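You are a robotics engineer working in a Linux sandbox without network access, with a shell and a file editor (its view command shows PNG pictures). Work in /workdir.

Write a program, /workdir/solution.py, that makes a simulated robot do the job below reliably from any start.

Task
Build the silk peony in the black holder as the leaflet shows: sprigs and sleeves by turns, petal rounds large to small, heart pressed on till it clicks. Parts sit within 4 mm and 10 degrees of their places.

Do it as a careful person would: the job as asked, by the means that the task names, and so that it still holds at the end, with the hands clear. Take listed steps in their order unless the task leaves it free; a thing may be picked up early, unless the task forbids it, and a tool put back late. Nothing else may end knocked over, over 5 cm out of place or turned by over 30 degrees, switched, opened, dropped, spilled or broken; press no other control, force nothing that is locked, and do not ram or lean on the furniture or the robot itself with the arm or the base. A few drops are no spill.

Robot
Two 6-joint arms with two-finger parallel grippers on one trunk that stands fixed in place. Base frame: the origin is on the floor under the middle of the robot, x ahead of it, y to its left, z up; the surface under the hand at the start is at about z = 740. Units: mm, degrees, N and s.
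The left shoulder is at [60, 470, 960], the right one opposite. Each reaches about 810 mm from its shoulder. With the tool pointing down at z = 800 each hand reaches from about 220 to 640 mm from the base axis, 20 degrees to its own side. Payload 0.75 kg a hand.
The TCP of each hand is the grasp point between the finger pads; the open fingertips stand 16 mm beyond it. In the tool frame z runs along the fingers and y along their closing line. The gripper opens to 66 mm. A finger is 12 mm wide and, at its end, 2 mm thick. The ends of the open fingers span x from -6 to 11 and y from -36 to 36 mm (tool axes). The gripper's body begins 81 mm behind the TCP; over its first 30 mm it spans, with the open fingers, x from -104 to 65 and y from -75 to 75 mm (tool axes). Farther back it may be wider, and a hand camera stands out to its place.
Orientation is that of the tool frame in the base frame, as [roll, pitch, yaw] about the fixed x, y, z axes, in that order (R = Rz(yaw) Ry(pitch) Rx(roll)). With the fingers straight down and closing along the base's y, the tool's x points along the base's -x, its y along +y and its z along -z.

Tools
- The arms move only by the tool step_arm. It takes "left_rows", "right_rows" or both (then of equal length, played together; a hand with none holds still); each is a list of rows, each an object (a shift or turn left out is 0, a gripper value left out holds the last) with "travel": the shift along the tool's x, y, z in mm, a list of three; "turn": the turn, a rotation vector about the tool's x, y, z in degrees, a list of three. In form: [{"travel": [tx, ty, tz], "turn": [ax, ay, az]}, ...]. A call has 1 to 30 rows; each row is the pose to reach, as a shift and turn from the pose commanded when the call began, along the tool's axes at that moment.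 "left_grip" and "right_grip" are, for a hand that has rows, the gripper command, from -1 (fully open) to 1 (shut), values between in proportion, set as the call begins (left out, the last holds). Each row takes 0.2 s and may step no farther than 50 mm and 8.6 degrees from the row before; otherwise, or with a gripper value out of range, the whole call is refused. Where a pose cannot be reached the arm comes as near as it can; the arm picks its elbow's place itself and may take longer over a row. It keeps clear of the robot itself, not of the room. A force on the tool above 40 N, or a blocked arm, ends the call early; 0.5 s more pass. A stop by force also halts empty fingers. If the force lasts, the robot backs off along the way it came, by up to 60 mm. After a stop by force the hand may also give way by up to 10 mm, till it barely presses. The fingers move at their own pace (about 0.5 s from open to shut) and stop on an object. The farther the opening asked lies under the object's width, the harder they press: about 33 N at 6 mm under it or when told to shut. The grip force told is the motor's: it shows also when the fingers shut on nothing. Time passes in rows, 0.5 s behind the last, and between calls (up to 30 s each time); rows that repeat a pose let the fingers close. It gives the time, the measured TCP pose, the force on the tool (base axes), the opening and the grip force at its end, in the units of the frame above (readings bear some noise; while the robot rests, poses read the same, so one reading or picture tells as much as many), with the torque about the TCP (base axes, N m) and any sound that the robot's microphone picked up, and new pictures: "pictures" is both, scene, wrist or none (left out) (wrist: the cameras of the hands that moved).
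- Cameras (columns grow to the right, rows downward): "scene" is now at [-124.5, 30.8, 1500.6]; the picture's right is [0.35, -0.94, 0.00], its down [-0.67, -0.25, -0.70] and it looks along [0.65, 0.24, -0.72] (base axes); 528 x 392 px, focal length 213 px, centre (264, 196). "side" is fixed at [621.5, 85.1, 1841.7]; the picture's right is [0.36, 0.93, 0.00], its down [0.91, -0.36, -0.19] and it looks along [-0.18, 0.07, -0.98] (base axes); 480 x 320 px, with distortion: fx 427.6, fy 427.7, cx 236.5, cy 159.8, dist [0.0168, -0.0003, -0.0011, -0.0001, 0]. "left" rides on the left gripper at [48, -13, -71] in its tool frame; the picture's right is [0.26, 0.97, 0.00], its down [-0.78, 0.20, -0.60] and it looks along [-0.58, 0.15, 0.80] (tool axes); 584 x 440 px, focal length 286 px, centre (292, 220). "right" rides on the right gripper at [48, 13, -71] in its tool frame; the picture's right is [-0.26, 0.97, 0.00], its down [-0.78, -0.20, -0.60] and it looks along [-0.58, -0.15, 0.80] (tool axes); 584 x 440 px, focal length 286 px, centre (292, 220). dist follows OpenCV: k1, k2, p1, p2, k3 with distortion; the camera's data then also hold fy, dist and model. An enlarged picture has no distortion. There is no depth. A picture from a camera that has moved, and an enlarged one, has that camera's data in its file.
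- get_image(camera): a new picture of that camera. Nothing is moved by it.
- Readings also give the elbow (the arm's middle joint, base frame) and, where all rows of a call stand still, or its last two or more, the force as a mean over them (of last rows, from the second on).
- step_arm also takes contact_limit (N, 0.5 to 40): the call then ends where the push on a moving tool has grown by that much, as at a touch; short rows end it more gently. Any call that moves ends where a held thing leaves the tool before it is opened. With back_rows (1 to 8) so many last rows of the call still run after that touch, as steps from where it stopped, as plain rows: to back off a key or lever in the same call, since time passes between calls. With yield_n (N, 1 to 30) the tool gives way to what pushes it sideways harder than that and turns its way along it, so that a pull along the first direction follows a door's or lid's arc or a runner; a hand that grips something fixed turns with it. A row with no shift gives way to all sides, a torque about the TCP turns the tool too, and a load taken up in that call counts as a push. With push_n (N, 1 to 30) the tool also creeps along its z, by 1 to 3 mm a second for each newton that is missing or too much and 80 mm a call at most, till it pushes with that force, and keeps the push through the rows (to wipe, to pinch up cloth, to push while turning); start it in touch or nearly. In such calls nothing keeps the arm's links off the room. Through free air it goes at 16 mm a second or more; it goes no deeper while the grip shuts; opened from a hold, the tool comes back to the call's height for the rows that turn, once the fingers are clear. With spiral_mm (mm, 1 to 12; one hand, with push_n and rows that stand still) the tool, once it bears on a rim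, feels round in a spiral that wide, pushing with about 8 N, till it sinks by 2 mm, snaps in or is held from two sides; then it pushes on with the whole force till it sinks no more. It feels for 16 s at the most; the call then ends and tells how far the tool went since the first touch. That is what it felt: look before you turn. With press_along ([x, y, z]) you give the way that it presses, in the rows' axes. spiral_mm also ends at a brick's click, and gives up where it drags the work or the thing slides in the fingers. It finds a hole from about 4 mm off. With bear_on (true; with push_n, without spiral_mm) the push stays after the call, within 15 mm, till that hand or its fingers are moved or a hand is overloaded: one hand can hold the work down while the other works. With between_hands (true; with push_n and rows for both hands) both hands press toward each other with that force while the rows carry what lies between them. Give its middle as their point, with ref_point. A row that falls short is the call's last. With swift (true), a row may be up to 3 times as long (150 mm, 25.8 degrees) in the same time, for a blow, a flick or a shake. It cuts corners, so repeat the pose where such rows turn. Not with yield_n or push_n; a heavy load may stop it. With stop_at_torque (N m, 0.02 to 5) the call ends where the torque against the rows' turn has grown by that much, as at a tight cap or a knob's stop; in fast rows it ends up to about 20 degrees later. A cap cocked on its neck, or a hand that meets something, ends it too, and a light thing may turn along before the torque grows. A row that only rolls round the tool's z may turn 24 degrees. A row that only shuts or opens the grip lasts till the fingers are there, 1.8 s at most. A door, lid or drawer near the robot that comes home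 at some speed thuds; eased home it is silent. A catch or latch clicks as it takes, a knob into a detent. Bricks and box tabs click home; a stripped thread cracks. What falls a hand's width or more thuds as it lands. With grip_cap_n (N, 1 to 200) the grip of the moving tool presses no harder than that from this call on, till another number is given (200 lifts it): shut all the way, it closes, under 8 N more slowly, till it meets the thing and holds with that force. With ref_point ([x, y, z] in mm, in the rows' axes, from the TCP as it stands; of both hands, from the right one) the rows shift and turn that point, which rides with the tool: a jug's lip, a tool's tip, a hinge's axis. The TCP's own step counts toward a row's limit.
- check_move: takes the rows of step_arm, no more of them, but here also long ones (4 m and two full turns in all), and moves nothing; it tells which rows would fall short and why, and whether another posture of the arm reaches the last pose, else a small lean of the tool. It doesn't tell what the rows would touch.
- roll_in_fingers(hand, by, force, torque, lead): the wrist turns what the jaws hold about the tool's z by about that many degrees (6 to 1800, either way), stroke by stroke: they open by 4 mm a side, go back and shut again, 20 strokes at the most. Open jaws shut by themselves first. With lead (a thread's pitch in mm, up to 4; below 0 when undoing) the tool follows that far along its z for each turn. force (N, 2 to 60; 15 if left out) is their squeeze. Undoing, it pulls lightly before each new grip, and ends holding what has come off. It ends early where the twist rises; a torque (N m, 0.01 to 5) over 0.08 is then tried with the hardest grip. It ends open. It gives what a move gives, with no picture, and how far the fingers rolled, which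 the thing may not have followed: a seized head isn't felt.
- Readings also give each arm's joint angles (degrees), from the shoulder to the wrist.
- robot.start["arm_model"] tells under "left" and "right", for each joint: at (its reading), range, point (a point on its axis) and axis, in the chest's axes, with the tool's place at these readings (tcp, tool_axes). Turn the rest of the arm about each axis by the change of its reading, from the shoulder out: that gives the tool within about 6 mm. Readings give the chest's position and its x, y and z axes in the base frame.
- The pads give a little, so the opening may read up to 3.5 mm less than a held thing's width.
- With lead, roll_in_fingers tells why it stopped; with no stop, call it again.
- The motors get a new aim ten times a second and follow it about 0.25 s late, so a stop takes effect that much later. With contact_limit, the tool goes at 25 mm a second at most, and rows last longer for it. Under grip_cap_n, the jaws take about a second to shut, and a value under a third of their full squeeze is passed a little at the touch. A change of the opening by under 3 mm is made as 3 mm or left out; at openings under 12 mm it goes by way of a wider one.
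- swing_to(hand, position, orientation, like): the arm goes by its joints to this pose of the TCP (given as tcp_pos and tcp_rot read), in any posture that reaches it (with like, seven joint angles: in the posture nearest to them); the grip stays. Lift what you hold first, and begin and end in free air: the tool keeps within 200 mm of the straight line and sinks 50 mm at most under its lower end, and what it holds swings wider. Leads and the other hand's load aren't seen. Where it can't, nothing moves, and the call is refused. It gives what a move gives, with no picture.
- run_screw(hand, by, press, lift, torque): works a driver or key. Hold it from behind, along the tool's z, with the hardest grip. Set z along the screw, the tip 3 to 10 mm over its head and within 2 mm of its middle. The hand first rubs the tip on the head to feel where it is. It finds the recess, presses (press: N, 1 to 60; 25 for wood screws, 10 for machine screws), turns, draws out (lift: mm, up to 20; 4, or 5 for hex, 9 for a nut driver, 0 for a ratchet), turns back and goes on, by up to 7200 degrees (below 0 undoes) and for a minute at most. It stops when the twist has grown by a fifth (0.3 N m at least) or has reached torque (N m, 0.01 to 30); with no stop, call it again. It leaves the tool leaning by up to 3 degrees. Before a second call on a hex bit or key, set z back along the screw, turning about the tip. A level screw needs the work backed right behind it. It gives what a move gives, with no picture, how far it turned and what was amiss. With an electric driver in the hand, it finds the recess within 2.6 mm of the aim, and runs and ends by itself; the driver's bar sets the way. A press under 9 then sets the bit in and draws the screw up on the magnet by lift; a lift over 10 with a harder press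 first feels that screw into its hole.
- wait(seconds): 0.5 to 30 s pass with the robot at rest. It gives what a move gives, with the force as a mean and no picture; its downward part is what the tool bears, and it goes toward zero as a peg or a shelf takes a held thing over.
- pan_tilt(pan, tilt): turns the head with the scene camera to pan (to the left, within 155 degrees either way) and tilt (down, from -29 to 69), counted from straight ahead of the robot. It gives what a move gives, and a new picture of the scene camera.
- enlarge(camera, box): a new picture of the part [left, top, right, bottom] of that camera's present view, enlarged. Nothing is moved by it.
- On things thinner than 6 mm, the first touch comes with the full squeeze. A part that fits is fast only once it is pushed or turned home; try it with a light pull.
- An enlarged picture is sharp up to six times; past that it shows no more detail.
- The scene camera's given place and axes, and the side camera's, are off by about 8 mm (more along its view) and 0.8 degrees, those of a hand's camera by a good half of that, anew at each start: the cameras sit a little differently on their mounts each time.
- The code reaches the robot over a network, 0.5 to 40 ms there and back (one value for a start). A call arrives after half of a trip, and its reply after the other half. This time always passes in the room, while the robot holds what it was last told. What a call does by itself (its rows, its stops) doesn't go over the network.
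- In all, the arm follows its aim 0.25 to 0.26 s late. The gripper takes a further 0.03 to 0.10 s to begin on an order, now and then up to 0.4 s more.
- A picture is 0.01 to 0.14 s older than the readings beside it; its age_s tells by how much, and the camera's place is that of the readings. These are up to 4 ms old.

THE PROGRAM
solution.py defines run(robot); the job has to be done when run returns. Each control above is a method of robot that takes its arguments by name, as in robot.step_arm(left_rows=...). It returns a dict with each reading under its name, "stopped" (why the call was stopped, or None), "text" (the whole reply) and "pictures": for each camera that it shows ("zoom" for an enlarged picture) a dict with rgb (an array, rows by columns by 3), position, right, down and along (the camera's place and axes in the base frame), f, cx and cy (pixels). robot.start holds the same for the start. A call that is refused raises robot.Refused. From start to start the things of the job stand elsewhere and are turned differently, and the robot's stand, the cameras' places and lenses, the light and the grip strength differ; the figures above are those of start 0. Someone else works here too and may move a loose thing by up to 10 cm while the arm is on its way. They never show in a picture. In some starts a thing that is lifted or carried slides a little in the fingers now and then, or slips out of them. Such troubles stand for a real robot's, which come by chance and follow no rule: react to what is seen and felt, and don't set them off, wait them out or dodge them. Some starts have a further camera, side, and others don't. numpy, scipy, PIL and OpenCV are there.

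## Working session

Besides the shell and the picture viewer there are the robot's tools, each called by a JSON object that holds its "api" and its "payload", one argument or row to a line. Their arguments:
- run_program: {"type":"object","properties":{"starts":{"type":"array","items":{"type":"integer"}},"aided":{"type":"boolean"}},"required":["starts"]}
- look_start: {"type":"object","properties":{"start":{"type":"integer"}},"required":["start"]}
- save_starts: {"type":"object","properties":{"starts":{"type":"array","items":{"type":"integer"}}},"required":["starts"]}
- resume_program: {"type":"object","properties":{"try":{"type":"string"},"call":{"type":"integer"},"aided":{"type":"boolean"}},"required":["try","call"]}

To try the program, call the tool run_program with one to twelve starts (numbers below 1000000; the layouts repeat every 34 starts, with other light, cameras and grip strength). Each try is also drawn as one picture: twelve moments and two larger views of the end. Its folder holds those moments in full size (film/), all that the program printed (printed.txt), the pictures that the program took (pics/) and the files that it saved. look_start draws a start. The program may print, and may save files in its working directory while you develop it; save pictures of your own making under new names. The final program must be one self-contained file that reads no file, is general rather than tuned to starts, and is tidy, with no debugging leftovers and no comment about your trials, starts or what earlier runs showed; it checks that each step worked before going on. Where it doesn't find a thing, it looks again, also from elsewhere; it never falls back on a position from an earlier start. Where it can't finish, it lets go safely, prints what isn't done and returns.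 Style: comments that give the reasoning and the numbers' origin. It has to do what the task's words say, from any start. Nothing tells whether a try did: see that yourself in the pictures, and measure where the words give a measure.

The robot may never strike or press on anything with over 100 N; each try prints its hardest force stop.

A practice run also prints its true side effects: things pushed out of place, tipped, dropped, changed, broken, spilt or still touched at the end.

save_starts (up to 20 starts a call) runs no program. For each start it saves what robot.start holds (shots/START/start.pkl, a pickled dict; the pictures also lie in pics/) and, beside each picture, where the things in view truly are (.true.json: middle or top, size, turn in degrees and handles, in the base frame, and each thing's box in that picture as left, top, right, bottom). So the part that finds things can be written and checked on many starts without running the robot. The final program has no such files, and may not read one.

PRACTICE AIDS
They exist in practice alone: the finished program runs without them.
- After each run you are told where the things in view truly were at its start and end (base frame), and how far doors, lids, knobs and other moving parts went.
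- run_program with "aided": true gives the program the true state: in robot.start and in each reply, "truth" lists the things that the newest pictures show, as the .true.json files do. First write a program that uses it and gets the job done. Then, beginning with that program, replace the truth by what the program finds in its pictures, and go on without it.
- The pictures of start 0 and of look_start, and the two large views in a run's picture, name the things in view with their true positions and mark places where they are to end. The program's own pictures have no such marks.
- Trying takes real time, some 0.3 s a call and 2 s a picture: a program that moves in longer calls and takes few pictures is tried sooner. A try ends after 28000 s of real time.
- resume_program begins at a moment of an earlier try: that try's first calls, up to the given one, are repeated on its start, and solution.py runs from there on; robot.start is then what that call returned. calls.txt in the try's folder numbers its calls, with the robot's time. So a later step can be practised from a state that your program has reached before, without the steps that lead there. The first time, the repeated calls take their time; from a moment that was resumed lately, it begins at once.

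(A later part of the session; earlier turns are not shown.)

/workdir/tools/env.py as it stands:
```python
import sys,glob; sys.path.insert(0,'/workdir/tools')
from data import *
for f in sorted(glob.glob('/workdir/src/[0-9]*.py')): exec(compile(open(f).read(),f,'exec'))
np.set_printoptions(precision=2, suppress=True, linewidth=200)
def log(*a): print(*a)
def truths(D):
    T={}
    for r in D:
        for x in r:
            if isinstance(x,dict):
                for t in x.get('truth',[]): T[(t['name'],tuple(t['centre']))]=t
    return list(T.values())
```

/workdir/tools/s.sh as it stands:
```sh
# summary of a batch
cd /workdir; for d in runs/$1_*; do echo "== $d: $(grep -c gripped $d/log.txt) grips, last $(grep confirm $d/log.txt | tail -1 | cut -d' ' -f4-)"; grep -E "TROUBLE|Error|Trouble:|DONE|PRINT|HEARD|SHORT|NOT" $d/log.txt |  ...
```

{"api": "run_program", "payload": {
  "starts": [165,166,168,169,156,161,164,171,172,173,174,175]
}}

```text
start 165: the program ran to its end; ended at 1922 s after 1476 calls; force stops 0; side effects: none; picture: runs/058_start165/film.png
truly, at the start (base frame, mm): stem holder middle [468.0, 80.0, 760.0], turned -95.0 degrees; flower stem middle [306.0, 141.0, 757.0], turned 180.0 degrees; leaf sprig middle [393.0, -245.0, 746.0], turned -90.0 degrees; stem sleeve middle [371.0, 5.0, 751.0], turned 175.0 degrees; leaf sprig middle [464.0, -259.0, 746.0], turned -81.0 degrees; stem sleeve middle [329.0, -215.0, 759.0], turned -152.0 degrees; leaf sprig middle [546.0, -289.0, 746.0], turned -72.0 degrees; stem sleeve middle [456.0, -361.0, 751.0], turned -15.0 degrees; calyx middle [305.0, -362.0, 746.0], turned -155.0 degrees; petal round middle [663.0, 378.0, 747.0], turned -50.0 degrees; petal round middle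 [423.0, 251.0, 751.0], turned -64.0 degrees; petal round middle [380.0, 411.0, 754.0], turned 64.0 degrees; petal round middle [580.0, 210.0, 754.0], turned -108.0 degrees; petal round middle [602.0, -22.0, 753.0], turned 77.0 degrees; petal round middle [404.0, -59.0, 752.0], turned 174.0 degrees; petal round middle [566.0, 78.0, 750.0], turned -149.0 degrees
truly, at the end (base frame, mm): stem holder middle [468.0, 80.0, 760.0], turned -95.0 degrees; flower stem middle [468.0, 80.0, 868.0], turned -82.0 degrees; leaf sprig middle [468.0, 80.0, 818.0], turned -44.0 degrees; stem sleeve middle [468.0, 80.0, 832.0], turned -162.0 degrees; leaf sprig middle [468.0, 80.0, 849.0], turned -172.0 degrees; stem sleeve middle [467.0, 81.0, 863.0], turned -156.0 degrees; leaf sprig middle [468.0, 80.0, 879.0], turned 77.0 degrees; stem sleeve middle [467.0, 81.0, 893.0], turned 32.0 degrees; calyx middle [468.0, 80.0, 910.0], turned -140.0 degrees; petal round middle [467.0, 80.0, 923.0], turned -87.0 degrees; petal round middle [468.0, 80.0, 935.0], turned -63.0 degrees; petal round middle [467.0, 80.0, 945.0], turned 73.0 degrees; petal round middle [468.0, 80.0, 953.0], turned -122.0 degrees; petal round middle [467.0, 80.0, 959.0], turned 89.0 degrees; petal round middle [468.0, 80.0, 965.0], turned 129.0 degrees; petal round middle [468.0, 80.0, 971.0], turned -153.0 degrees

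start 166: the program ran to its end; ended at 1564 s after 1135 calls; force stops 0; side effects: none; picture: runs/058_start166/film.png
truly, at the start (base frame, mm): stem holder middle [432.0, 204.0, 760.0], turned -14.0 degrees; flower stem middle [308.0, 229.0, 757.0], turned -170.0 degrees; leaf sprig middle [384.0, -97.0, 746.0], turned -102.0 degrees; stem sleeve middle [372.0, 120.0, 751.0], turned 94.0 degrees; leaf sprig middle [592.0, -160.0, 746.0], turned -73.0 degrees; stem sleeve middle [272.0, -78.0, 751.0], turned 91.0 degrees; leaf sprig middle [480.0, -190.0, 746.0], turned -108.0 degrees; stem sleeve middle [320.0, -251.0, 751.0], turned -148.0 degrees; calyx middle [554.0, 78.0, 746.0], turned 17.0 degrees; petal round middle [552.0, 513.0, 747.0], turned -17.0 degrees; petal round middle [425.0, 363.0, 751.0], turned -179.0 degrees; petal round middle [334.0, 508.0, 754.0], turned 159.0 degrees; petal round middle [560.0, 348.0, 754.0], turned -18.0 degrees; petal round middle [604.0, -14.0, 753.0], turned -34.0 degrees; petal round middle [393.0, 29.0, 752.0], turned 128.0 degrees; petal round middle [546.0, 144.0, 750.0], turned 71.0 degrees
truly, at the end (base frame, mm): stem holder middle [432.0, 204.0, 760.0], turned -14.0 degrees; flower stem middle [432.0, 204.0, 868.0], turned -90.0 degrees; leaf sprig middle [432.0, 204.0, 818.0], turned -49.0 degrees; stem sleeve middle [431.0, 204.0, 832.0], turned 76.0 degrees; leaf sprig middle [432.0, 204.0, 879.0], turned 72.0 degrees; stem sleeve middle [431.0, 204.0, 863.0], turned 137.0 degrees; leaf sprig middle [432.0, 205.0, 849.0], turned 25.0 degrees; stem sleeve middle [432.0, 204.0, 893.0], turned -108.0 degrees; calyx middle [431.0, 204.0, 910.0], turned 92.0 degrees; petal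 round middle [431.0, 204.0, 923.0], turned -60.0 degrees; petal round middle [432.0, 204.0, 935.0], turned 169.0 degrees; petal round middle [431.0, 204.0, 945.0], turned 161.0 degrees; petal round middle [432.0, 204.0, 953.0], turned -41.0 degrees; petal round middle [431.0, 204.0, 959.0], turned -57.0 degrees; petal round middle [431.0, 204.0, 965.0], turned 146.0 degrees; petal round middle [431.0, 204.0, 971.0], turned 129.0 degrees

start 168: the program ran to its end; ended at 1893 s after 1301 calls; force stops 0; side effects: none; picture: runs/058_start168/film.png
truly, at the start (base frame, mm): stem holder middle [487.0, -9.0, 760.0], turned 89.0 degrees; flower stem middle [306.0, 170.0, 757.0], turned -177.0 degrees; leaf sprig middle [377.0, -283.0, 746.0], turned -101.0 degrees; stem sleeve middle [267.0, 0.0, 751.0], turned 108.0 degrees; leaf sprig middle [455.0, -273.0, 746.0], turned -78.0 degrees; stem sleeve middle [315.0, -179.0, 759.0], turned 176.0 degrees; leaf sprig middle [576.0, -244.0, 746.0], turned 73.0 degrees; stem sleeve middle [314.0, -300.0, 759.0], turned -90.0 degrees; calyx middle [405.0, 84.0, 746.0], turned 11.0 degrees; petal round middle [499.0, 369.0, 747.0], turned -93.0 degrees; petal round middle [414.0, 178.0, 751.0], turned -1.0 degrees; petal round middle [369.0, 367.0, 754.0], turned -178.0 degrees; petal round middle [576.0, 117.0, 754.0], turned -19.0 degrees; petal round middle [593.0, -11.0, 753.0], turned 2.0 degrees; petal round middle [394.0, -124.0, 752.0], turned 171.0 degrees; petal round middle [469.0, -141.0, 750.0], turned -6.0 degrees
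truly, at the end (base frame, mm): stem holder middle [487.0, -9.0, 760.0], turned 89.0 degrees; flower stem middle [487.0, -9.0, 868.0], turned -82.0 degrees; leaf sprig middle [487.0, -9.0, 818.0], turned -50.0 degrees; stem sleeve middle [487.0, -10.0, 832.0], turned 160.0 degrees; leaf sprig middle [487.0, -10.0, 849.0], turned 13.0 degrees; stem sleeve middle [488.0, -10.0, 863.0], turned -126.0 degrees; leaf sprig middle [488.0, -10.0, 879.0], turned 71.0 degrees; stem sleeve middle [487.0, -10.0, 893.0], turned -6.0 degrees; calyx middle [487.0, -9.0, 910.0], turned 30.0 degrees; petal round middle [486.0, -9.0, 923.0], turned -112.0 degrees; petal round middle [487.0, -10.0, 935.0], turned 19.0 degrees; petal round middle [486.0, -9.0, 945.0], turned -177.0 degrees; petal round middle [486.0, -9.0, 953.0], turned -22.0 degrees; petal round middle [487.0, -10.0, 959.0], turned 150.0 degrees; petal round middle [486.0, -9.0, 965.0], turned 154.0 degrees; petal round middle [487.0, -10.0, 971.0], turned 50.0 degrees

start 169: the program ran to its end; ended at 1839 s after 1338 calls; force stops 0; side effects: none; picture: runs/058_start169/film.png
truly, at the start (base frame, mm): stem holder middle [546.0, 120.0, 760.0], turned -103.0 degrees; flower stem middle [353.0, 162.0, 757.0], turned -180.0 degrees; leaf sprig middle [443.0, -195.0, 746.0], turned -90.0 degrees; stem sleeve middle [385.0, 59.0, 751.0], turned -64.0 degrees; leaf sprig middle [507.0, -289.0, 746.0], turned -82.0 degrees; stem sleeve middle [521.0, -127.0, 751.0], turned -86.0 degrees; leaf sprig middle [650.0, -217.0, 746.0], turned -114.0 degrees; stem sleeve middle [415.0, -324.0, 751.0], turned 69.0 degrees; calyx middle [565.0, -158.0, 746.0], turned 85.0 degrees; petal round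 middle [587.0, 448.0, 747.0], turned 89.0 degrees; petal round middle [468.0, 284.0, 751.0], turned -75.0 degrees; petal round middle [415.0, 465.0, 754.0], turned -39.0 degrees; petal round middle [623.0, 266.0, 754.0], turned 167.0 degrees; petal round middle [642.0, -67.0, 753.0], turned -72.0 degrees; petal round middle [433.0, -43.0, 752.0], turned 2.0 degrees; petal round middle [431.0, 62.0, 750.0], turned 79.0 degrees
truly, at the end (base frame, mm): stem holder middle [546.0, 120.0, 760.0], turned -103.0 degrees; flower stem middle [546.0, 120.0, 868.0], turned -69.0 degrees; leaf sprig middle [546.0, 120.0, 818.0], turned -39.0 degrees; stem sleeve middle [546.0, 121.0, 832.0], turned -60.0 degrees; leaf sprig middle [545.0, 121.0, 849.0], turned -179.0 degrees; stem sleeve middle [545.0, 121.0, 863.0], turned -56.0 degrees; leaf sprig middle [545.0, 120.0, 879.0], turned -99.0 degrees; stem sleeve middle [545.0, 121.0, 893.0], turned 119.0 degrees; calyx middle [545.0, 120.0, 910.0], turned 128.0 degrees; petal round middle [545.0, 120.0, 923.0], turned 60.0 degrees; petal round middle [545.0, 120.0, 935.0], turned -69.0 degrees; petal round middle [545.0, 120.0, 945.0], turned -46.0 degrees; petal round middle [546.0, 120.0, 953.0], turned 165.0 degrees; petal round middle [545.0, 120.0, 959.0], turned -54.0 degrees; petal round middle [545.0, 120.0, 965.0], turned -5.0 degrees; petal round middle [545.0, 120.0, 971.0], turned 72.0 degrees

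start 156: the program ran to its end; ended at 1609 s after 1165 calls; force stops 0; side effects: none; picture: runs/058_start156/film.png
truly, at the start (base frame, mm): stem holder middle [473.0, 60.0, 760.0], turned 30.0 degrees; flower stem middle [299.0, 162.0, 757.0], turned -171.0 degrees; leaf sprig middle [400.0, -284.0, 746.0], turned 97.0 degrees; stem sleeve middle [318.0, 7.0, 751.0], turned 99.0 degrees; leaf sprig middle [464.0, -285.0, 746.0], turned -93.0 degrees; stem sleeve middle [300.0, -204.0, 759.0], turned -127.0 degrees; leaf sprig middle [631.0, -231.0, 746.0], turned 75.0 degrees; stem sleeve middle [279.0, -419.0, 751.0], turned 49.0 degrees; calyx middle [677.0, -266.0, 746.0], turned 75.0 degrees; petal round middle [535.0, 416.0, 747.0], turned 155.0 degrees; petal round middle [414.0, 223.0, 751.0], turned -75.0 degrees; petal round middle [374.0, 390.0, 754.0], turned -148.0 degrees; petal round middle [564.0, 261.0, 754.0], turned -47.0 degrees; petal round middle [570.0, -68.0, 753.0], turned 10.0 degrees; petal round middle [389.0, -96.0, 752.0], turned 36.0 degrees; petal round middle [470.0, -72.0, 750.0], turned 78.0 degrees
truly, at the end (base frame, mm): stem holder middle [473.0, 60.0, 760.0], turned 30.0 degrees; flower stem middle [473.0, 59.0, 868.0], turned -83.0 degrees; leaf sprig middle [473.0, 59.0, 818.0], turned 115.0 degrees; stem sleeve middle [473.0, 59.0, 832.0], turned 107.0 degrees; leaf sprig middle [473.0, 59.0, 849.0], turned 150.0 degrees; stem sleeve middle [473.0, 60.0, 863.0], turned -98.0 degrees; leaf sprig middle [474.0, 59.0, 879.0], turned 52.0 degrees; stem sleeve middle [473.0, 59.0, 893.0], turned 32.0 degrees; calyx middle [473.0, 59.0, 910.0], turned 129.0 degrees; petal round middle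 [473.0, 59.0, 923.0], turned 116.0 degrees; petal round middle [474.0, 59.0, 935.0], turned -69.0 degrees; petal round middle [473.0, 60.0, 945.0], turned -151.0 degrees; petal round middle [474.0, 59.0, 953.0], turned -69.0 degrees; petal round middle [473.0, 60.0, 959.0], turned 23.0 degrees; petal round middle [473.0, 59.0, 965.0], turned 32.0 degrees; petal round middle [473.0, 59.0, 971.0], turned 106.0 degrees

start 161: the program ran to its end; ended at 1651 s after 1152 calls; force stops 0; side effects: none; picture: runs/058_start161/film.png
truly, at the start (base frame, mm): stem holder middle [479.0, 44.0, 760.0], turned 54.0 degrees; flower stem middle [364.0, 86.0, 757.0], turned 174.0 degrees; leaf sprig middle [443.0, -295.0, 746.0], turned -90.0 degrees; stem sleeve middle [370.0, -128.0, 759.0], turned -61.0 degrees; leaf sprig middle [509.0, -330.0, 746.0], turned -78.0 degrees; stem sleeve middle [447.0, -144.0, 751.0], turned 47.0 degrees; leaf sprig middle [604.0, -294.0, 746.0], turned -82.0 degrees; stem sleeve middle [334.0, -464.0, 751.0], turned 172.0 degrees; calyx middle [538.0, -260.0, 746.0], turned -179.0 degrees; petal round middle [753.0, 392.0, 747.0], turned -39.0 degrees; petal round middle [489.0, 210.0, 751.0], turned 3.0 degrees; petal round middle [476.0, 350.0, 754.0], turned -35.0 degrees; petal round middle [617.0, 176.0, 754.0], turned -7.0 degrees; petal round middle [638.0, -84.0, 753.0], turned 6.0 degrees; petal round middle [442.0, -86.0, 752.0], turned 21.0 degrees; petal round middle [540.0, -76.0, 750.0], turned 36.0 degrees
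truly, at the end (base frame, mm): stem holder middle [479.0, 44.0, 760.0], turned 54.0 degrees; flower stem middle [479.0, 44.0, 868.0], turned -115.0 degrees; leaf sprig middle [479.0, 44.0, 818.0], turned -58.0 degrees; stem sleeve middle [479.0, 44.0, 832.0], turned -36.0 degrees; leaf sprig middle [479.0, 44.0, 849.0], turned 158.0 degrees; leaf sprig middle [479.0, 44.0, 880.0], turned 17.0 degrees; stem sleeve middle [479.0, 44.0, 894.0], turned -68.0 degrees; calyx middle [389.0, 8.0, 748.0], turned -135.0 degrees; petal round middle [753.0, 392.0, 747.0], turned -39.0 degrees; petal round middle [489.0, 210.0, 751.0], turned 3.0 degrees; petal round middle [476.0, 353.0, 754.0], turned -40.0 degrees; petal round middle [617.0, 176.0, 754.0], turned -7.0 degrees; petal round middle [638.0, -84.0, 753.0], turned 6.0 degrees; petal round middle [393.0, 306.0, 752.0], turned 34.0 degrees; petal round middle [540.0, -76.0, 750.0], turned 36.0 degrees; stamen ring middle [376.0, 251.0, 748.0], turned 18.0 degrees

start 164: the program ran to its end; ended at 1873 s after 1464 calls; force stops 0; side effects: none; picture: runs/058_start164/film.png
truly, at the start (base frame, mm): stem holder middle [595.0, 99.0, 760.0], turned -66.0 degrees; flower stem middle [358.0, 202.0, 757.0], turned 180.0 degrees; leaf sprig middle [412.0, -223.0, 746.0], turned 90.0 degrees; stem sleeve middle [440.0, 79.0, 751.0], turned 93.0 degrees; leaf sprig middle [473.0, -219.0, 746.0], turned 94.0 degrees; stem sleeve middle [327.0, -55.0, 751.0], turned 111.0 degrees; leaf sprig middle [636.0, -153.0, 746.0], turned -50.0 degrees; stem sleeve middle [330.0, -357.0, 751.0], turned 110.0 degrees; calyx middle [476.0, -206.0, 753.0], turned -37.0 degrees; petal round middle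 [752.0, 436.0, 747.0], turned 136.0 degrees; petal round middle [482.0, 285.0, 751.0], turned 132.0 degrees; petal round middle [476.0, 447.0, 754.0], turned 133.0 degrees; petal round middle [622.0, 271.0, 754.0], turned 100.0 degrees; petal round middle [627.0, -33.0, 753.0], turned 15.0 degrees; petal round middle [437.0, -62.0, 752.0], turned 61.0 degrees; petal round middle [527.0, -46.0, 750.0], turned -63.0 degrees
truly, at the end (base frame, mm): stem holder middle [595.0, 99.0, 760.0], turned -66.0 degrees; flower stem middle [595.0, 99.0, 868.0], turned -71.0 degrees; leaf sprig middle [595.0, 100.0, 818.0], turned 147.0 degrees; stem sleeve middle [595.0, 99.0, 832.0], turned 121.0 degrees; leaf sprig middle [595.0, 99.0, 849.0], turned 14.0 degrees; stem sleeve middle [595.0, 98.0, 863.0], turned 142.0 degrees; leaf sprig middle [596.0, 99.0, 879.0], turned -85.0 degrees; stem sleeve middle [596.0, 99.0, 893.0], turned 165.0 degrees; calyx middle [595.0, 99.0, 910.0], turned -31.0 degrees; petal round middle [595.0, 100.0, 923.0], turned 108.0 degrees; petal round middle [595.0, 100.0, 935.0], turned 136.0 degrees; petal round middle [595.0, 100.0, 945.0], turned 122.0 degrees; petal round middle [595.0, 100.0, 953.0], turned 88.0 degrees; petal round middle [595.0, 100.0, 959.0], turned 71.0 degrees; petal round middle [595.0, 99.0, 965.0], turned 80.0 degrees; petal round middle [595.0, 100.0, 971.0], turned -76.0 degrees

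start 171: the program ran to its end; ended at 1721 s after 1258 calls; force stops 0; side effects: none; picture: runs/058_start171/film.png
truly, at the start (base frame, mm): stem holder middle [510.0, 137.0, 760.0], turned -111.0 degrees; flower stem middle [344.0, 223.0, 757.0], turned 177.0 degrees; leaf sprig middle [451.0, -192.0, 746.0], turned -89.0 degrees; stem sleeve middle [413.0, 84.0, 751.0], turned -35.0 degrees; leaf sprig middle [516.0, -160.0, 746.0], turned 98.0 degrees; stem sleeve middle [451.0, -75.0, 751.0], turned 2.0 degrees; leaf sprig middle [621.0, -186.0, 746.0], turned -88.0 degrees; stem sleeve middle [395.0, -293.0, 751.0], turned -55.0 degrees; calyx middle [470.0, -295.0, 746.0], turned -174.0 degrees; petal round middle [704.0, 464.0, 747.0], turned -134.0 degrees; petal round middle [473.0, 309.0, 751.0], turned -87.0 degrees; petal round middle [516.0, 473.0, 754.0], turned -66.0 degrees; petal round middle [614.0, 268.0, 754.0], turned -10.0 degrees; petal round middle [641.0, -38.0, 753.0], turned 52.0 degrees; petal round middle [445.0, 6.0, 752.0], turned -20.0 degrees; petal round middle [527.0, 14.0, 750.0], turned 42.0 degrees
truly, at the end (base frame, mm): stem holder middle [510.0, 137.0, 760.0], turned -111.0 degrees; flower stem middle [510.0, 136.0, 868.0], turned -77.0 degrees; leaf sprig middle [510.0, 136.0, 818.0], turned -40.0 degrees; stem sleeve middle [510.0, 136.0, 832.0], turned -19.0 degrees; leaf sprig middle [511.0, 136.0, 849.0], turned 21.0 degrees; stem sleeve middle [510.0, 137.0, 863.0], turned 22.0 degrees; leaf sprig middle [511.0, 137.0, 879.0], turned 79.0 degrees; stem sleeve middle [511.0, 137.0, 893.0], turned 5.0 degrees; calyx middle [510.0, 137.0, 910.0], turned -112.0 degrees; petal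 round middle [510.0, 137.0, 923.0], turned -171.0 degrees; petal round middle [511.0, 137.0, 935.0], turned -104.0 degrees; petal round middle [510.0, 137.0, 945.0], turned -104.0 degrees; petal round middle [510.0, 137.0, 953.0], turned -14.0 degrees; petal round middle [510.0, 137.0, 959.0], turned 101.0 degrees; petal round middle [510.0, 137.0, 965.0], turned -69.0 degrees; petal round middle [511.0, 136.0, 971.0], turned 9.0 degrees

start 172: the program ran to its end; ended at 1810 s after 1284 calls; force stops 0; side effects: none; picture: runs/058_start172/film.png
truly, at the start (base frame, mm): stem holder middle [520.0, 38.0, 760.0], turned 12.0 degrees; flower stem middle [299.0, 177.0, 757.0], turned -175.0 degrees; leaf sprig middle [395.0, -233.0, 746.0], turned -104.0 degrees; stem sleeve middle [289.0, -112.0, 759.0], turned 36.0 degrees; leaf sprig middle [464.0, -257.0, 746.0], turned -94.0 degrees; stem sleeve middle [330.0, -140.0, 745.0], turned 90.0 degrees; leaf sprig middle [530.0, -244.0, 746.0], turned -94.0 degrees; stem sleeve middle [322.0, -356.0, 751.0], turned 168.0 degrees; calyx middle [601.0, -247.0, 746.0], turned 167.0 degrees; petal round middle [637.0, 402.0, 747.0], turned -135.0 degrees; petal round middle [414.0, 229.0, 751.0], turned -62.0 degrees; petal round middle [399.0, 401.0, 754.0], turned 23.0 degrees; petal round middle [554.0, 214.0, 754.0], turned -7.0 degrees; petal round middle [571.0, -114.0, 753.0], turned 10.0 degrees; petal round middle [403.0, 17.0, 752.0], turned -49.0 degrees; petal round middle [450.0, -78.0, 750.0], turned 127.0 degrees
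truly, at the end (base frame, mm): stem holder middle [520.0, 38.0, 760.0], turned 12.0 degrees; flower stem middle [520.0, 38.0, 868.0], turned -82.0 degrees; leaf sprig middle [520.0, 38.0, 818.0], turned -44.0 degrees; stem sleeve middle [521.0, 39.0, 832.0], turned 71.0 degrees; leaf sprig middle [520.0, 39.0, 849.0], turned 18.0 degrees; stem sleeve middle [520.0, 39.0, 893.0], turned -52.0 degrees; leaf sprig middle [519.0, 38.0, 879.0], turned -106.0 degrees; stem sleeve middle [520.0, 38.0, 863.0], turned -68.0 degrees; calyx middle [520.0, 38.0, 910.0], turned -49.0 degrees; petal round middle [519.0, 39.0, 923.0], turned -170.0 degrees; petal round middle [520.0, 39.0, 935.0], turned -57.0 degrees; petal round middle [520.0, 38.0, 945.0], turned 26.0 degrees; petal round middle [520.0, 38.0, 953.0], turned -8.0 degrees; petal round middle [519.0, 38.0, 959.0], turned 81.0 degrees; petal round middle [520.0, 39.0, 965.0], turned -53.0 degrees; petal round middle [520.0, 39.0, 971.0], turned -171.0 degrees

start 173: the program ran to its end; ended at 1730 s after 1326 calls; force stops 0; side effects: none; picture: runs/058_start173/film.png
truly, at the start (base frame, mm): stem holder middle [418.0, 118.0, 760.0], turned -52.0 degrees; flower stem middle [296.0, 196.0, 757.0], turned 179.0 degrees; leaf sprig middle [389.0, -217.0, 746.0], turned -98.0 degrees; leaf sprig middle [461.0, -198.0, 746.0], turned -91.0 degrees; stem sleeve middle [344.0, -110.0, 745.0], turned 97.0 degrees; leaf sprig middle [608.0, -135.0, 746.0], turned -76.0 degrees; stem sleeve middle [272.0, -200.0, 751.0], turned 63.0 degrees; calyx middle [527.0, -138.0, 746.0], turned 25.0 degrees; petal round middle [640.0, 450.0, 747.0], turned -13.0 degrees; petal round middle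 [414.0, 275.0, 751.0], turned -69.0 degrees; petal round middle [483.0, 428.0, 754.0], turned -6.0 degrees; petal round middle [569.0, 282.0, 754.0], turned -21.0 degrees; petal round middle [563.0, 161.0, 753.0], turned 121.0 degrees; petal round middle [387.0, -30.0, 752.0], turned 49.0 degrees; petal round middle [546.0, 0.0, 750.0], turned 46.0 degrees; stamen ring middle [463.0, -72.0, 748.0], turned 108.0 degrees
truly, at the end (base frame, mm): stem holder middle [418.0, 118.0, 760.0], turned -52.0 degrees; flower stem middle [418.0, 118.0, 868.0], turned -84.0 degrees; leaf sprig middle [418.0, 118.0, 818.0], turned 160.0 degrees; leaf sprig middle [418.0, 117.0, 849.0], turned -123.0 degrees; stem sleeve middle [418.0, 118.0, 893.0], turned 127.0 degrees; leaf sprig middle [418.0, 118.0, 879.0], turned -35.0 degrees; stem sleeve middle [418.0, 118.0, 863.0], turned 78.0 degrees; calyx middle [418.0, 118.0, 910.0], turned 39.0 degrees; petal round middle [417.0, 118.0, 923.0], turned -59.0 degrees; petal round middle [418.0, 117.0, 935.0], turned -84.0 degrees; petal round middle [417.0, 118.0, 945.0], turned -45.0 degrees; petal round middle [418.0, 118.0, 953.0], turned -46.0 degrees; petal round middle [417.0, 118.0, 959.0], turned 179.0 degrees; petal round middle [418.0, 117.0, 965.0], turned -1.0 degrees; petal round middle [417.0, 118.0, 971.0], turned -6.0 degrees; stamen ring middle [418.0, 117.0, 976.0], turned 52.0 degrees

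start 174: the program ran to its end; ended at 1974 s after 1457 calls; force stops 0; side effects: none; picture: runs/058_start174/film.png
truly, at the start (base frame, mm): stem holder middle [424.0, 68.0, 760.0], turned 2.0 degrees; flower stem middle [297.0, 224.0, 757.0], turned 177.0 degrees; leaf sprig middle [386.0, -178.0, 746.0], turned -93.0 degrees; stem sleeve middle [320.0, 81.0, 751.0], turned 26.0 degrees; leaf sprig middle [456.0, -165.0, 746.0], turned -102.0 degrees; stem sleeve middle [264.0, -45.0, 751.0], turned 112.0 degrees; leaf sprig middle [564.0, -180.0, 746.0], turned -120.0 degrees; stem sleeve middle [343.0, -292.0, 751.0], turned 167.0 degrees; calyx middle [515.0, -287.0, 746.0], turned 101.0 degrees; petal round middle [541.0, 423.0, 747.0], turned 75.0 degrees; petal round middle [440.0, 230.0, 751.0], turned -157.0 degrees; petal round middle [351.0, 449.0, 754.0], turned 124.0 degrees; petal round middle [604.0, 208.0, 754.0], turned 1.0 degrees; petal round middle [572.0, -31.0, 753.0], turned -76.0 degrees; petal round middle [393.0, -40.0, 752.0], turned 35.0 degrees; petal round middle [537.0, 58.0, 750.0], turned 43.0 degrees
truly, at the end (base frame, mm): stem holder middle [424.0, 68.0, 760.0], turned 2.0 degrees; flower stem middle [423.0, 68.0, 868.0], turned -86.0 degrees; leaf sprig middle [424.0, 68.0, 818.0], turned -47.0 degrees; stem sleeve middle [424.0, 68.0, 863.0], turned 111.0 degrees; leaf sprig middle [424.0, 67.0, 849.0], turned -175.0 degrees; leaf sprig middle [424.0, 68.0, 879.0], turned -87.0 degrees; calyx middle [423.0, 68.0, 910.0], turned 80.0 degrees; petal round middle [423.0, 68.0, 923.0], turned 32.0 degrees; petal round middle [423.0, 67.0, 935.0], turned -164.0 degrees; petal round middle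 [424.0, 68.0, 945.0], turned 124.0 degrees; petal round middle [423.0, 68.0, 953.0], turned -22.0 degrees; petal round middle [423.0, 68.0, 959.0], turned -103.0 degrees; petal round middle [423.0, 68.0, 965.0], turned 41.0 degrees; petal round middle [424.0, 67.0, 971.0], turned 93.0 degrees; stamen ring middle [424.0, 68.0, 976.0], turned -24.0 degrees; flower heart middle [424.0, 68.0, 987.0], turned 177.0 degrees

start 175: the program ran to its end; ended at 1852 s after 1406 calls; force stops 0; side effects: none; picture: runs/058_start175/film.png
truly, at the start (base frame, mm): stem holder middle [493.0, 100.0, 760.0], turned 69.0 degrees; flower stem middle [302.0, 209.0, 757.0], turned 179.0 degrees; leaf sprig middle [394.0, -190.0, 746.0], turned -90.0 degrees; stem sleeve middle [325.0, 62.0, 751.0], turned 164.0 degrees; leaf sprig middle [450.0, -192.0, 746.0], turned -94.0 degrees; stem sleeve middle [284.0, -46.0, 751.0], turned -44.0 degrees; leaf sprig middle [594.0, -199.0, 746.0], turned -70.0 degrees; stem sleeve middle [274.0, -251.0, 751.0], turned -12.0 degrees; calyx middle [419.0, -311.0, 746.0], turned -42.0 degrees; petal round middle [713.0, 428.0, 747.0], turned 82.0 degrees; petal round middle [428.0, 322.0, 751.0], turned -49.0 degrees; petal round middle [446.0, 511.0, 754.0], turned 47.0 degrees; petal round middle [590.0, 253.0, 754.0], turned -70.0 degrees; petal round middle [577.0, -48.0, 753.0], turned -75.0 degrees; petal round middle [399.0, -36.0, 752.0], turned -4.0 degrees; petal round middle [471.0, -62.0, 750.0], turned 115.0 degrees
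truly, at the end (base frame, mm): stem holder middle [493.0, 100.0, 760.0], turned 69.0 degrees; flower stem middle [494.0, 100.0, 868.0], turned -79.0 degrees; leaf sprig middle [493.0, 100.0, 818.0], turned -39.0 degrees; stem sleeve middle [494.0, 100.0, 832.0], turned 178.0 degrees; leaf sprig middle [493.0, 101.0, 849.0], turned -157.0 degrees; stem sleeve middle [493.0, 101.0, 863.0], turned -2.0 degrees; leaf sprig middle [494.0, 100.0, 879.0], turned -91.0 degrees; stem sleeve middle [493.0, 101.0, 893.0], turned -26.0 degrees; calyx middle [493.0, 100.0, 910.0], turned 51.0 degrees; petal round middle [493.0, 100.0, 923.0], turned 51.0 degrees; petal round middle [493.0, 100.0, 935.0], turned -65.0 degrees; petal round middle [493.0, 100.0, 945.0], turned 2.0 degrees; petal round middle [494.0, 100.0, 953.0], turned -73.0 degrees; petal round middle [493.0, 100.0, 959.0], turned -58.0 degrees; petal round middle [493.0, 100.0, 965.0], turned -5.0 degrees; petal round middle [493.0, 100.0, 971.0], turned 145.0 degrees
```

```bash
cd /workdir && sh tools/s.sh 058 8 130
```

```text
== runs/058_start156: 25 grips, last ('heart', 0) 20.0
1159 1595s HEARD ['heard: snap']
1165 1609s PRINT The peony is built, and its heart has clicked home.
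== runs/058_start161: 24 grips, last ('sleeve', 0) 22.0
902 1288s TROUBLE the calyx is not where it was
939 1347s TROUBLE the calyx is not where it was
976 1408s TROUBLE the calyx is not where it was
1027 1483s TROUBLE the calyx was not gripped
1065 1522s TROUBLE the calyx was not gripped
1104 1590s TROUBLE the calyx is not where it was
1138 1646s TROUBLE the calyx cannot be reached
1152 1650s PRINT Not finished: the calyx cannot be reached. Still to go on: calyx, 122 mm petal round, 112 mm petal round, 98 mm p
== runs/058_start164: 38 grips, last ('heart', 0) 19.5
694 939s TROUBLE the left arm stopped short: stopped in row 1 (left hand): the held thing left the tool; the commanded pose is now
793 1055s TROUBLE the 122 mm petal round was not gripped
1087 1428s TROUBLE the 70 mm petal round was not gripped
1130 1468s TROUBLE the 70 mm petal round was not gripped
1173 1506s TROUBLE the 70 mm petal round was not gripped
1216 1545s TROUBLE the 70 mm petal round was not gripped
1458 1858s HEARD ['heard: snap']
1464 1873s PRINT The peony is built, and its heart has clicked home.
== runs/058_start165: 34 grips, last ('round', 56) 0.0
1341 1783s TROUBLE the stamen cannot be reached
1361 1805s TROUBLE the stamen cannot be reached
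1381 1826s TROUBLE the stamen cannot be reached
1401 1847s TROUBLE the stamen cannot be reached
1421 1869s TROUBLE the stamen cannot be reached
1441 1890s TROUBLE the stamen cannot be reached
1461 1911s TROUBLE the stamen cannot be reached
1476 1922s PRINT Not finished: the stamen cannot be reached. Still to go on: stamen, heart
== runs/058_start166: 24 grips, last ('heart', 0) 18.5
885 1233s TROUBLE the 70 mm petal round was not gripped
1129 1553s HEARD ['heard: snap']
1135 1564s PRINT The peony is built, and its heart has clicked home.
== runs/058_start168: 32 grips, last ('heart', 0) 20.0
279 410s HEARD ['heard: thud']
687 1033s TROUBLE the 122 mm petal round is not where it was
879 1324s TROUBLE the 70 mm petal round cannot be reached
917 1363s TROUBLE the 70 mm petal round was not gripped
957 1409s TROUBLE the 70 mm petal round was not gripped
995 1450s TROUBLE the 70 mm petal round was not gripped
1295 1879s HEARD ['heard: snap']
1301 1893s PRINT The peony is built, and its heart has clicked home.
== runs/058_start169: 29 grips, last ('heart', 0) 18.5
811 1139s SHORT 2 []
811 1139s TROUBLE the left arm stopped short: stopped in row 2 (left hand): the held thing left the tool; the commanded pose is no
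1332 1823s HEARD ['heard: snap']
1338 1839s PRINT The peony is built, and its heart has clicked home.
== runs/058_start171: 29 grips, last ('heart', 0) 19.5
439 634s TROUBLE the sprig was not gripped
1252 1708s HEARD ['heard: snap']
1258 1721s PRINT The peony is built, and its heart has clicked home.
== runs/058_start172: 29 grips, last ('heart', 0) 19.5
615 888s SHORT 6 []
615 888s TROUBLE the left arm stopped short: stopped in row 4 (left hand): the held thing left the tool; the commanded pose is now
809 1147s SHORT 6 []
809 1147s TROUBLE the left arm stopped short: stopped in row 6 (left hand): the held thing left the tool; the commanded pose is no
1080 1527s TROUBLE the underside of the 42 mm petal round is not in sight
1105 1562s TROUBLE the underside of the 42 mm petal round is not in sight
1278 1797s HEARD ['heard: snap']
1284 1810s PRINT The peony is built, and its heart has clicked home.
== runs/058_start173: 26 grips, last ('heart', 0) 19.0
474 665s TROUBLE the sprig did not go in
536 735s TROUBLE the sleeve cannot be reached
672 901s SHORT 6 []
672 901s TROUBLE the right arm stopped short: stopped in row 4 (right hand): the held thing left the tool; the commanded pose is n
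727 963s TROUBLE the calyx is not where it was
1045 1355s TROUBLE the 70 mm petal round was not gripped
1320 1719s HEARD ['heard: snap']
1326 1730s PRINT The peony is built, and its heart has clicked home.
== runs/058_start174: 37 grips, last ('heart', 0) 19.0
286 433s HEARD ['heard: thud']
486 709s TROUBLE the sprig is not where it was
722 1016s TROUBLE the calyx was not gripped
761 1059s TROUBLE the calyx was not gripped
802 1105s TROUBLE the calyx was not gripped
1141 1556s TROUBLE the 70 mm petal round was not gripped
1451 1961s HEARD ['heard: snap']
1457 1974s PRINT The peony is built, and its heart has clicked home.
== runs/058_start175: 32 grips, last ('heart', 0) 20.0
196 290s HEARD ['heard: thud']
688 958s TROUBLE the 122 mm petal round was not gripped
729 996s TROUBLE the 122 mm petal round was not gripped
771 1035s TROUBLE the 122 mm petal round was not gripped
990 1308s SHORT 6 []
990 1308s TROUBLE the left arm stopped short: stopped in row 4 (left hand): the held thing left the tool; the commanded pose is no
1400 1839s HEARD ['heard: snap']
1406 1852s PRINT The peony is built, and its heart has clicked home.
```

```bash
cd /workdir && for b in 051 055 056 058; do echo $b $(cat runs/${b}_*/log.txt | grep -c ' gripped ') $(cat runs/${b}_*/log.txt | grep -c 'was not gripped'); done; for d in runs/058_*; do grep -B4 "was not gripped" $d/log.txt | grep -E " down |gripped [^ ]" | grep -v TROUBLE | sed "s|^|${d##*start} |" | cut -c1-190; done
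```

```text
051 278 5
055 273 4
056 299 2
058 331 28
161 856 1217s down [-3.59  4.43 -2.35] [-0.67 -0.44 -0.26] [ 4.2  4.7  3.   4.6  5.8  5.   7.8 10.  10.3] out -5.63
161 864 1225s down [-3.12  2.63 -3.47] [-2.15 -1.    0.27] [-4.7 -3.6  2.5  5.2  5.4  5.1  9.3] out -3.84
161 865 1227s gripped calyx 0.0 -29.71507165059778 30 [-0.53 -0.   -0.85] [15.45  0.   21.66]
161 1017 1472s down [ -3.96   2.28 -14.82] [-1.2  -0.8  -0.26] [ 4.7  4.8  8.8 15.5] out -3.89
161 1026 1482s down [-1.07 -0.14 -0.03] [-0.74 -0.21 -0.03] [-0.8  3.4  4.3  4.7  5.1  5.5  4.7  4.8] out -0.39
161 1027 1483s gripped calyx 0.6 -45.937351733219174 30 [-0.51 -0.   -0.86] [11.34 -0.   21.61]
161 1057 1512s down [-2.15  4.46 -2.38] [-1.05 -0.47 -0.42] [ 4.6  3.6  5.3  4.8  4.8  7.   7.4  9.4 10.9] out -4.94
161 1064 1520s down [-4.08  6.45 -6.09] [-2.52 -1.66 -0.45] [-5.7 -2.6  3.6  4.8  5.7  9.9] out -7.62
161 1065 1522s gripped calyx 0.0 -30.877195000658787 30 [-0.53 -0.   -0.85] [14.3   0.   18.53]
164 611 860s down [-0.16 -0.12  0.02] [ 0.07 -0.09  0.27] [3.7 3.5 4.8 4.8 4.6 4.8 4.9] out -0.0
164 612 861s gripped calyx 0.0 -51.88642733143199 34 [-0.56  0.   -0.83] [13.08  0.   21.62]
164 643 890s down [-3.39  2.99 -1.89] [-0.87 -0.77 -0.51] [ 3.3  4.1  5.6  4.7  5.5  7.5  5.8  7.3  9.8 10.6] out -4.5
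164 653 899s down [-2.78  1.09 -1.59] [-0.3  -0.84  0.01] [-0.8  2.2  4.4  5.8  5.4  5.2  8.5  7.9 10.4] out -2.71
164 654 900s gripped calyx 0.8 -16.07405438829199 37 [-0.62 -0.   -0.79] [13.28  0.   19.56]
164 781 1044s down [-2.85  0.26 -1.22] [-0.18 -0.6  -0.05] [3.6 4.3 4.9 3.8 3.8 5.5 7.  8.  7.3 8.9] out -2.86
164 792 1054s down [-1.95  0.29 -1.56] [ 0.17 -1.24 -0.14] [-1.3  2.7  2.3  4.6  4.5  4.7  2.6  6.1  5.8  7.4] out -1.96
164 793 1055s gripped 122 mm petal round 0.0 -3.441681063974077 34 [-0.58  0.   -0.82] [10.62  0.   18.38]
164 1075 1418s down [-1.74  1.93 -0.78] [-0.36 -0.34 -0.05] [3.2 4.1 4.7 5.3 4.6 5.  6.2 6.9 7.8] out -2.59
164 1086 1427s down [-2.58  2.75 -1.09] [-1.17 -0.93 -0.03] [-3.6  1.2  3.5  4.4  5.3  4.8  6.3  5.   6.8  6.4] out -3.76
164 1087 1428s gripped 70 mm petal round 0.0 -51.88642733143199 30 [-0.53  0.   -0.85] [11.98 -0.   16.95]
164 1118 1456s down [-2.01  1.87 -0.91] [-0.71 -0.31  0.04] [4.1 4.  4.3 5.  4.7 6.5 6.9 6.5 6.4 8.4] out -2.71
164 1129 1467s down [-2.2   2.43 -1.17] [-1.26 -1.37 -0.07] [-3.4  1.   4.8  4.6  5.1  5.   7.6  7.9  8.8 10.8] out -3.27
164 1130 1468s gripped 70 mm petal round 0.0 -67.24884100171771 30 [-0.53  0.   -0.85] [10.92 -0.   17.62]
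164 1161 1496s down [-2.23  2.93 -1.  ] [-0.55 -0.24  0.26] [4.5 4.7 5.5 4.5 4.9 6.2 6.3 7.4 7.8 9. ] out -3.68
164 1172 1506s down [-2.7   4.32 -1.24] [-1.61 -1.37  0.21] [-5.2 -1.8  4.9  5.   5.6  4.9  7.3  6.3  6.3  8.5] out -5.06
164 1173 1506s gripped 70 mm petal round 0.0 -36.73060507262258 30 [-0.53 -0.   -0.85] [12.72  0.   16.25]
164 1204 1534s down [-2.23  3.88 -1.35] [-0.66 -0.36  0.46] [ 5.5  4.7  5.2  4.5  5.2  6.3  7.3  8.4  9.8 11.3] out -4.43
164 1215 1544s down [-2.73  4.72 -1.07] [-1.69 -0.68  0.23] [-5.2 -2.4  4.2  5.9  4.7  5.3  7.5  8.4  8.8  9.1] out -5.4
164 1216 1545s gripped 70 mm petal round 0.0 -36.83211605053883 30 [-0.53 -0.   -0.85] [13.47  0.   15.89]
165 688 975s down [-1.77  2.47 -1.16] [-0.1   0.15  0.01] [4.2 1.7 3.8 5.  3.3 4.5 6.2 6.1 7.8 9.6] out -3.03
165 696 983s down [-3.77  5.2  -4.45] [-1.84 -1.25  0.  ] [-4.5 -0.9  2.5  3.5  5.1  8.3 12.2] out -6.4
165 697 984s gripped calyx 0.0 -29.381877636190872 18 [-0.35 -0.   -0.94] [18.24  0.   24.74]
165 728 1013s down [-1.39  1.81 -1.1 ] [-0.14  0.31 -0.03] [4.3 4.4 3.4 2.1 4.8 4.3 6.1 6.  5.7 5.5] out -2.26
165 738 1023s down [-3.01  5.59 -1.61] [-1.88 -1.08  0.26] [-4.9 -0.5  2.9  3.8  3.5  5.6  7.4  8.7  9.3] out -6.34
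165 739 1024s gripped calyx 8.5 -60.49697616893477 18 [-0.35 -0.   -0.94] [16.39  0.   20.68]
165 821 1124s down [-3.42 -0.06 -1.3 ] [-0.24 -0.42  0.11] [4.5 2.4 3.8 3.6 4.  3.9 4.8 6.1 8.8 9.5] out -3.38
165 832 1134s down [-6.42  0.84 -1.57] [-0.12 -2.38  0.03] [-4.6 -1.9  2.7  4.   3.8  5.4  8.   6.5  8.6  8.7] out -6.47
165 833 1135s gripped 122 mm petal round 0.0 -7.917364492250512 18 [-0.35  0.   -0.94] [12.36 -0.   17.72]
165 864 1161s down [-4.03  0.41 -1.47] [ 0.01 -0.67  0.13] [3.1 3.9 3.5 3.3 3.4 4.5 5.3 5.7 6.3 8.6] out -4.05
165 875 1171s down [-6.33  0.7  -1.52] [-0.04 -2.4  -0.05] [-4.2 -2.8  2.3  3.8  4.6  4.9  4.2  5.9  5.9  7.9] out -6.37
165 876 1172s gripped 122 mm petal round 0.0 -7.895878527783148 18 [-0.35  0.   -0.94] [12.2   0.   17.97]
165 1313 1752s down [-1.06  2.34 -3.65] [-0.24  0.01  0.09] [2.5 3.5 3.1 4.  4.7 6.9 9.9] out -2.56
165 1320 1760s down [-1.45  2.56 -3.83] [-1.46 -0.85  0.13] [-3.2 -0.4  4.2  3.4  4.1  9.1] out -2.94
165 1321 1762s gripped stamen 0.0 0.18612600093020235 18 [-0.45  0.    0.89] [12.09  0.    6.69]
166 873 1221s down [-1.92  1.4  -1.22] [-0.22 -0.25 -0.29] [4.2 2.4 4.1 3.1 4.3 3.  4.2 4.7 4.7 6.3] out -2.34
166 884 1232s down [-1.76  2.75 -1.78] [-0.8  -0.97 -0.13] [-1.8  4.2  3.4  3.8  4.9  4.3  6.2  5.   8.6  8.9] out -3.19
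166 885 1233s gripped 70 mm petal round 0.0 -29.753791309045795 30 [-0.52 -0.   -0.85] [11.29  0.   17.47]
168 909 1354s down [-1.29  2.27 -2.3 ] [-0.24 -0.62 -0.15] [-3.1  3.7  3.3  3.9  4.1  4.7  6.2  8.2  9.4] out -2.61
168 916 1362s down [-4.17  6.37 -7.  ] [-2.65 -1.36 -0.24] [-6.3 -2.5  3.6  3.8  7.1 13.9] out -7.61
168 917 1363s gripped 70 mm petal round 0.0 -176.30879888939205 -25 [ 0.44  0.   -0.9 ] [-6.23 -0.   21.86]
168 950 1400s down [-2.09  2.66 -2.35] [-0.24 -0.37 -0.16] [-1.4  2.3  4.   5.4  3.5  6.6  7.9  8.8 11.4] out -3.37
168 956 1408s down [-3.49  6.53 -8.24] [-2.11 -1.17 -0.3 ] [-4.7 -1.7  1.9  4.6  9.7] out -7.37
168 957 1409s gripped 70 mm petal round 0.0 -161.3368522435923 -25 [ 0.43  0.   -0.9 ] [-3.44 -0.   23.14]
168 987 1441s down [-1.69  2.44 -2.54] [-0.35 -0.66 -0.22] [ 3.4  3.7  3.8  4.3  5.3  5.5  8.4  9.2 12.2] out -2.96
168 994 1449s down [-2.58  4.4  -7.37] [-1.99 -1.05 -0.35] [-4.  -0.6  3.8  5.   7.9 15.3] out -5.1
168 995 1450s gripped 70 mm petal round 3.2 -146.5920455284367 -25 [ 0.42  0.   -0.91] [-1.26 -0.   22.62]
171 429 623s down [-1.28  2.22 -1.2 ] [-1.17 -0.77 -0.22] [-1.5  0.2  3.8  4.   4.4  4.6  4.5  3.1  5.9  7.2] out -2.55
171 438 633s down [-1.09  2.19 -3.07] [-0.22 -0.37  0.02] [-0.7  2.8  3.8  3.8  4.4  4.   7.6 10.5] out -2.4
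171 439 634s gripped sprig 0.0 282.0 24 [-0.41  0.   -0.91] [ 7.29 -0.   16.75]
173 1038 1347s down [-2.12  1.88 -0.76] [0.13 0.16 0.09] [3.  3.6 3.  2.  3.6 4.  3.7 5.1 4.8] out -2.79
173 1044 1354s down [-7.6   3.74 -8.09] [-1.24 -2.78  0.2 ] [-3.1 -2.8  0.5  3.6  9.3] out -8.44
173 1045 1355s gripped 70 mm petal round 0.0 -106.4132332194151 18 [-0.31  0.   -0.95] [ 7.25 -0.   20.16]
174 710 1004s down [-2.47  3.54 -2.06] [-0.77 -1.13  0.18] [3.2 3.4 4.2 4.6 5.2 5.  3.9 7.2 8.  9.4] out -4.3
174 721 1014s down [-2.44  2.67 -1.09] [-0.49 -0.58  0.19] [-3.1  0.5  2.8  5.3  5.6  4.3  4.4  5.8  4.7  6.7] out -3.53
174 722 1016s gripped calyx 0.0 -15.066134473443611 30 [-0.51 -0.   -0.86] [ 8.93  0.   18.31]
174 754 1051s down [-2.16  3.09 -2.38] [-0.58 -0.54 -0.11] [ 3.8  3.8  4.1  3.6  4.2  4.3  5.9  6.5  7.1 10.2] out -3.76
174 760 1058s down [-2.24  1.98 -5.81] [-1.47 -0.7  -0.  ] [-3.1  1.1  3.6  3.3  9.1] out -2.84
174 761 1059s gripped calyx 0.0 -179.18906924027175 -25 [ 0.44  0.   -0.9 ] [-8.61 -0.   26.44]
174 794 1096s down [-1.76  2.56 -2.27] [-0.91 -0.82  0.49] [ 3.3  3.2  1.9  3.7  4.6  5.7  6.6  7.1  8.3 10.9] out -3.1
174 801 1103s down [-2.01  1.75 -4.27] [-1.02 -0.53 -0.1 ] [-2.6  0.5  3.8  3.2  6.6  9.2] out -2.53
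174 802 1105s gripped calyx 0.0 -163.95671520806917 -25 [ 0.43  0.   -0.9 ] [-9.13 -0.   27.89]
174 1133 1546s down [-1.78  2.48 -2.39] [-0.08 -0.53  0.21] [ 3.   3.2  3.5  4.3  5.   4.8  5.6  8.3 10.9] out -3.04
174 1140 1555s down [-3.25  4.17 -7.36] [-1.79 -1.37  0.27] [-2.1 -0.4  3.1  4.9  8.7 13. ] out -5.25
174 1141 1556s gripped 70 mm petal round 0.0 -178.81293142687036 -25 [ 0.44  0.   -0.9 ] [-5.12 -0.   22.87]
175 678 948s down [-5.95  0.01 -3.47] [ 0.16 -1.24 -0.2 ] [ 3.4  3.7  4.1  3.3  5.   6.5  6.8  6.8 10. ] out -5.94
175 687 957s down [-5.66  1.37 -3.37] [-0.18 -2.1   0.02] [-4.  -0.5  3.   4.1  5.9  6.1  7.9  9.5] out -5.75
175 688 958s gripped 122 mm petal round 0.0 -4.304396316835015 24 [-0.44 -0.   -0.9 ] [14.24 -0.   18.4 ]
175 718 985s down [-4.31 -0.03 -3.07] [-0.08 -1.1   0.65] [ 3.3  3.1  3.4  3.9  3.7  4.9  6.5  7.5 11. ] out -4.3
175 728 996s down [-4.48  0.9  -3.23] [-0.04 -1.81  0.31] [-3.   1.1  3.8  3.7  4.6  5.6  4.9  8.2 11.4] out -4.54
175 729 996s gripped 122 mm petal round 0.0 -4.709876472639622 18 [-0.34  0.   -0.94] [10.93  0.   19.96]
175 760 1024s down [-4.68 -0.28 -2.73] [ 0.12 -0.43 -0.24] [3.3 3.5 2.4 4.1 3.2 5.9 6.3 9.  8.3 9.9] out -4.64
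175 770 1034s down [-8.08  0.49 -3.16] [-0.18 -2.81  0.11] [-3.3 -1.3  3.8  3.1  4.9  7.4  7.6  8.8 11. ] out -8.09
175 771 1035s gripped 122 mm petal round 0.0 -4.71637836615908 18 [-0.36  0.   -0.93] [14.13 -0.   18.67]
```

```bash
cd /workdir && diff /tmp/src_056/70_job.py src/70_job.py; cat /tmp/g70.py; cat tools/steps.py
```

```text
69c69,70
<         hidden = [part for part in self.parts if self.done and survey.hides(part)]      # they are taken to be still there
---
>         # What stood on the table where the flower now hides it is taken to be still there.
>         hidden = [part for part in self.parts if self.done and part.top[2] < TABLE + 100 and survey.hides(part)]
164c165
<         out, pushes = arm.outward(point), []
---
>         out, pushes, miss = arm.outward(point), [], point - arm.point(offset)
166,168c167,169
<             goal = point + height * (UP - 0.2 * out)
<             goal[2] = min(goal[2], arm.point(offset)[2])
<             arm.approach(offset, goal, axes if height > 10 else None, pace=4)
---
>             # A short step back would turn only the light wrist, and so swing the fingers farther out.
>             back = 0.2 * height if height > 10 else min(0.2 * height, miss @ out)
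>             arm.approach(offset, point + min(height, -miss[2]) * UP - back * out, axes if height > 10 else None, pace=4)
171c172,173
<             if height < 4 and miss[2] > -0.8 and norm(miss[:2]) < tolerance + max(miss[2], 0) / 3:      # each correction lets it sag
---
>             lack = norm((miss - min(miss @ out, 0) * out)[:2])
>             if height < 4 and miss[2] > -0.8 and lack < tolerance + max(miss[2], 0) / 3:      # each correction lets it sag
175c177
<         log("down", miss, turn_of(arm.pose()[1] @ axes.T), np.array(pushes))
---
>         log("down", miss, turn_of(arm.pose()[1] @ axes.T), np.array(pushes), "out", round(miss @ out, 2))
231c233,234
<         if self.come_down(arm, grasp.offset, grasp.point, grasp.axes, tolerance)[2] > 2.2:      # a joint gave way: once more
---
>         miss = self.come_down(arm, grasp.offset, grasp.point, grasp.axes, tolerance)
>         if max(miss[2], -miss @ out) > 2.2:         # a joint gave way: once more
import glob,re,sys,numpy as np
W=sys.argv[1]
rows=[]
for d in sorted(glob.glob('/workdir/runs/05[0156]_*')):
    L=open(d+'/log.txt').read().split('\n'); side=None
    for i,l in enumerate(L):
        m=re.search(r'travel (\w+)',l)
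        if m: side=m[1]
        m=re.search(rf'gripped {W}[a-z ]* ([\d.]+) (\S+) (-?\d+) ',l)
        if m:
            dn=re.search(r'down \[([^\]]*)\] \[([^\]]*)\] \[([^\]]*)\]',L[i-1]); miss=np.array(dn[1].split(),float); rot=np.array(dn[2].split(),float)
            yaw=np.radians(float(m[2])); h=np.array([np.cos(yaw),np.sin(yaw)])
            nxt=[x for x in L[i+1:i+14] if ' sight ' in x]; end=re.search(r'end \[([^\]]*)\]',nxt[0])[1] if nxt else ''
            rows.append((int(m[3]),f"{d[-12:]} {l.split()[0]:>5} {side:5} tilt {m[3]:>3} w {m[1]:>4} along {miss[:2]@h:5.1f} side {miss[1]*h[0]-miss[0]*h[1]:5.1f} z {miss[2]:5.1f} rot {np.linalg.norm(rot):.1f} n {len(dn[3].split()):2} end {end}"))
for r in sorted(rows): print(r[1])
exec(open('/workdir/tools/env.py').read())
run,side,a,b=sys.argv[1],sys.argv[2],int(sys.argv[3]),int(sys.argv[4])
last=None
for r in load(run):
    if r[0]=='step_arm' and a-1<=r[1]<=b:
        R=r[3]; p=np.array(R[side+'_tcp_pos']); ax=Rotation.from_euler('xyz',R[side+'_tcp_rot'],degrees=True).as_matrix(); q=inverse(side,p,ax); pad=p+ax@PAD
        if last is not None: print(r[1],'pad',pad,'d',pad-last[0],'dq',q-last[1],'F',np.array(R[side+'_wrist_force']),'w',R[side+'_gripper_width'],R['stopped'] or '')
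        else: print('q',q)
        last=pad,q
```

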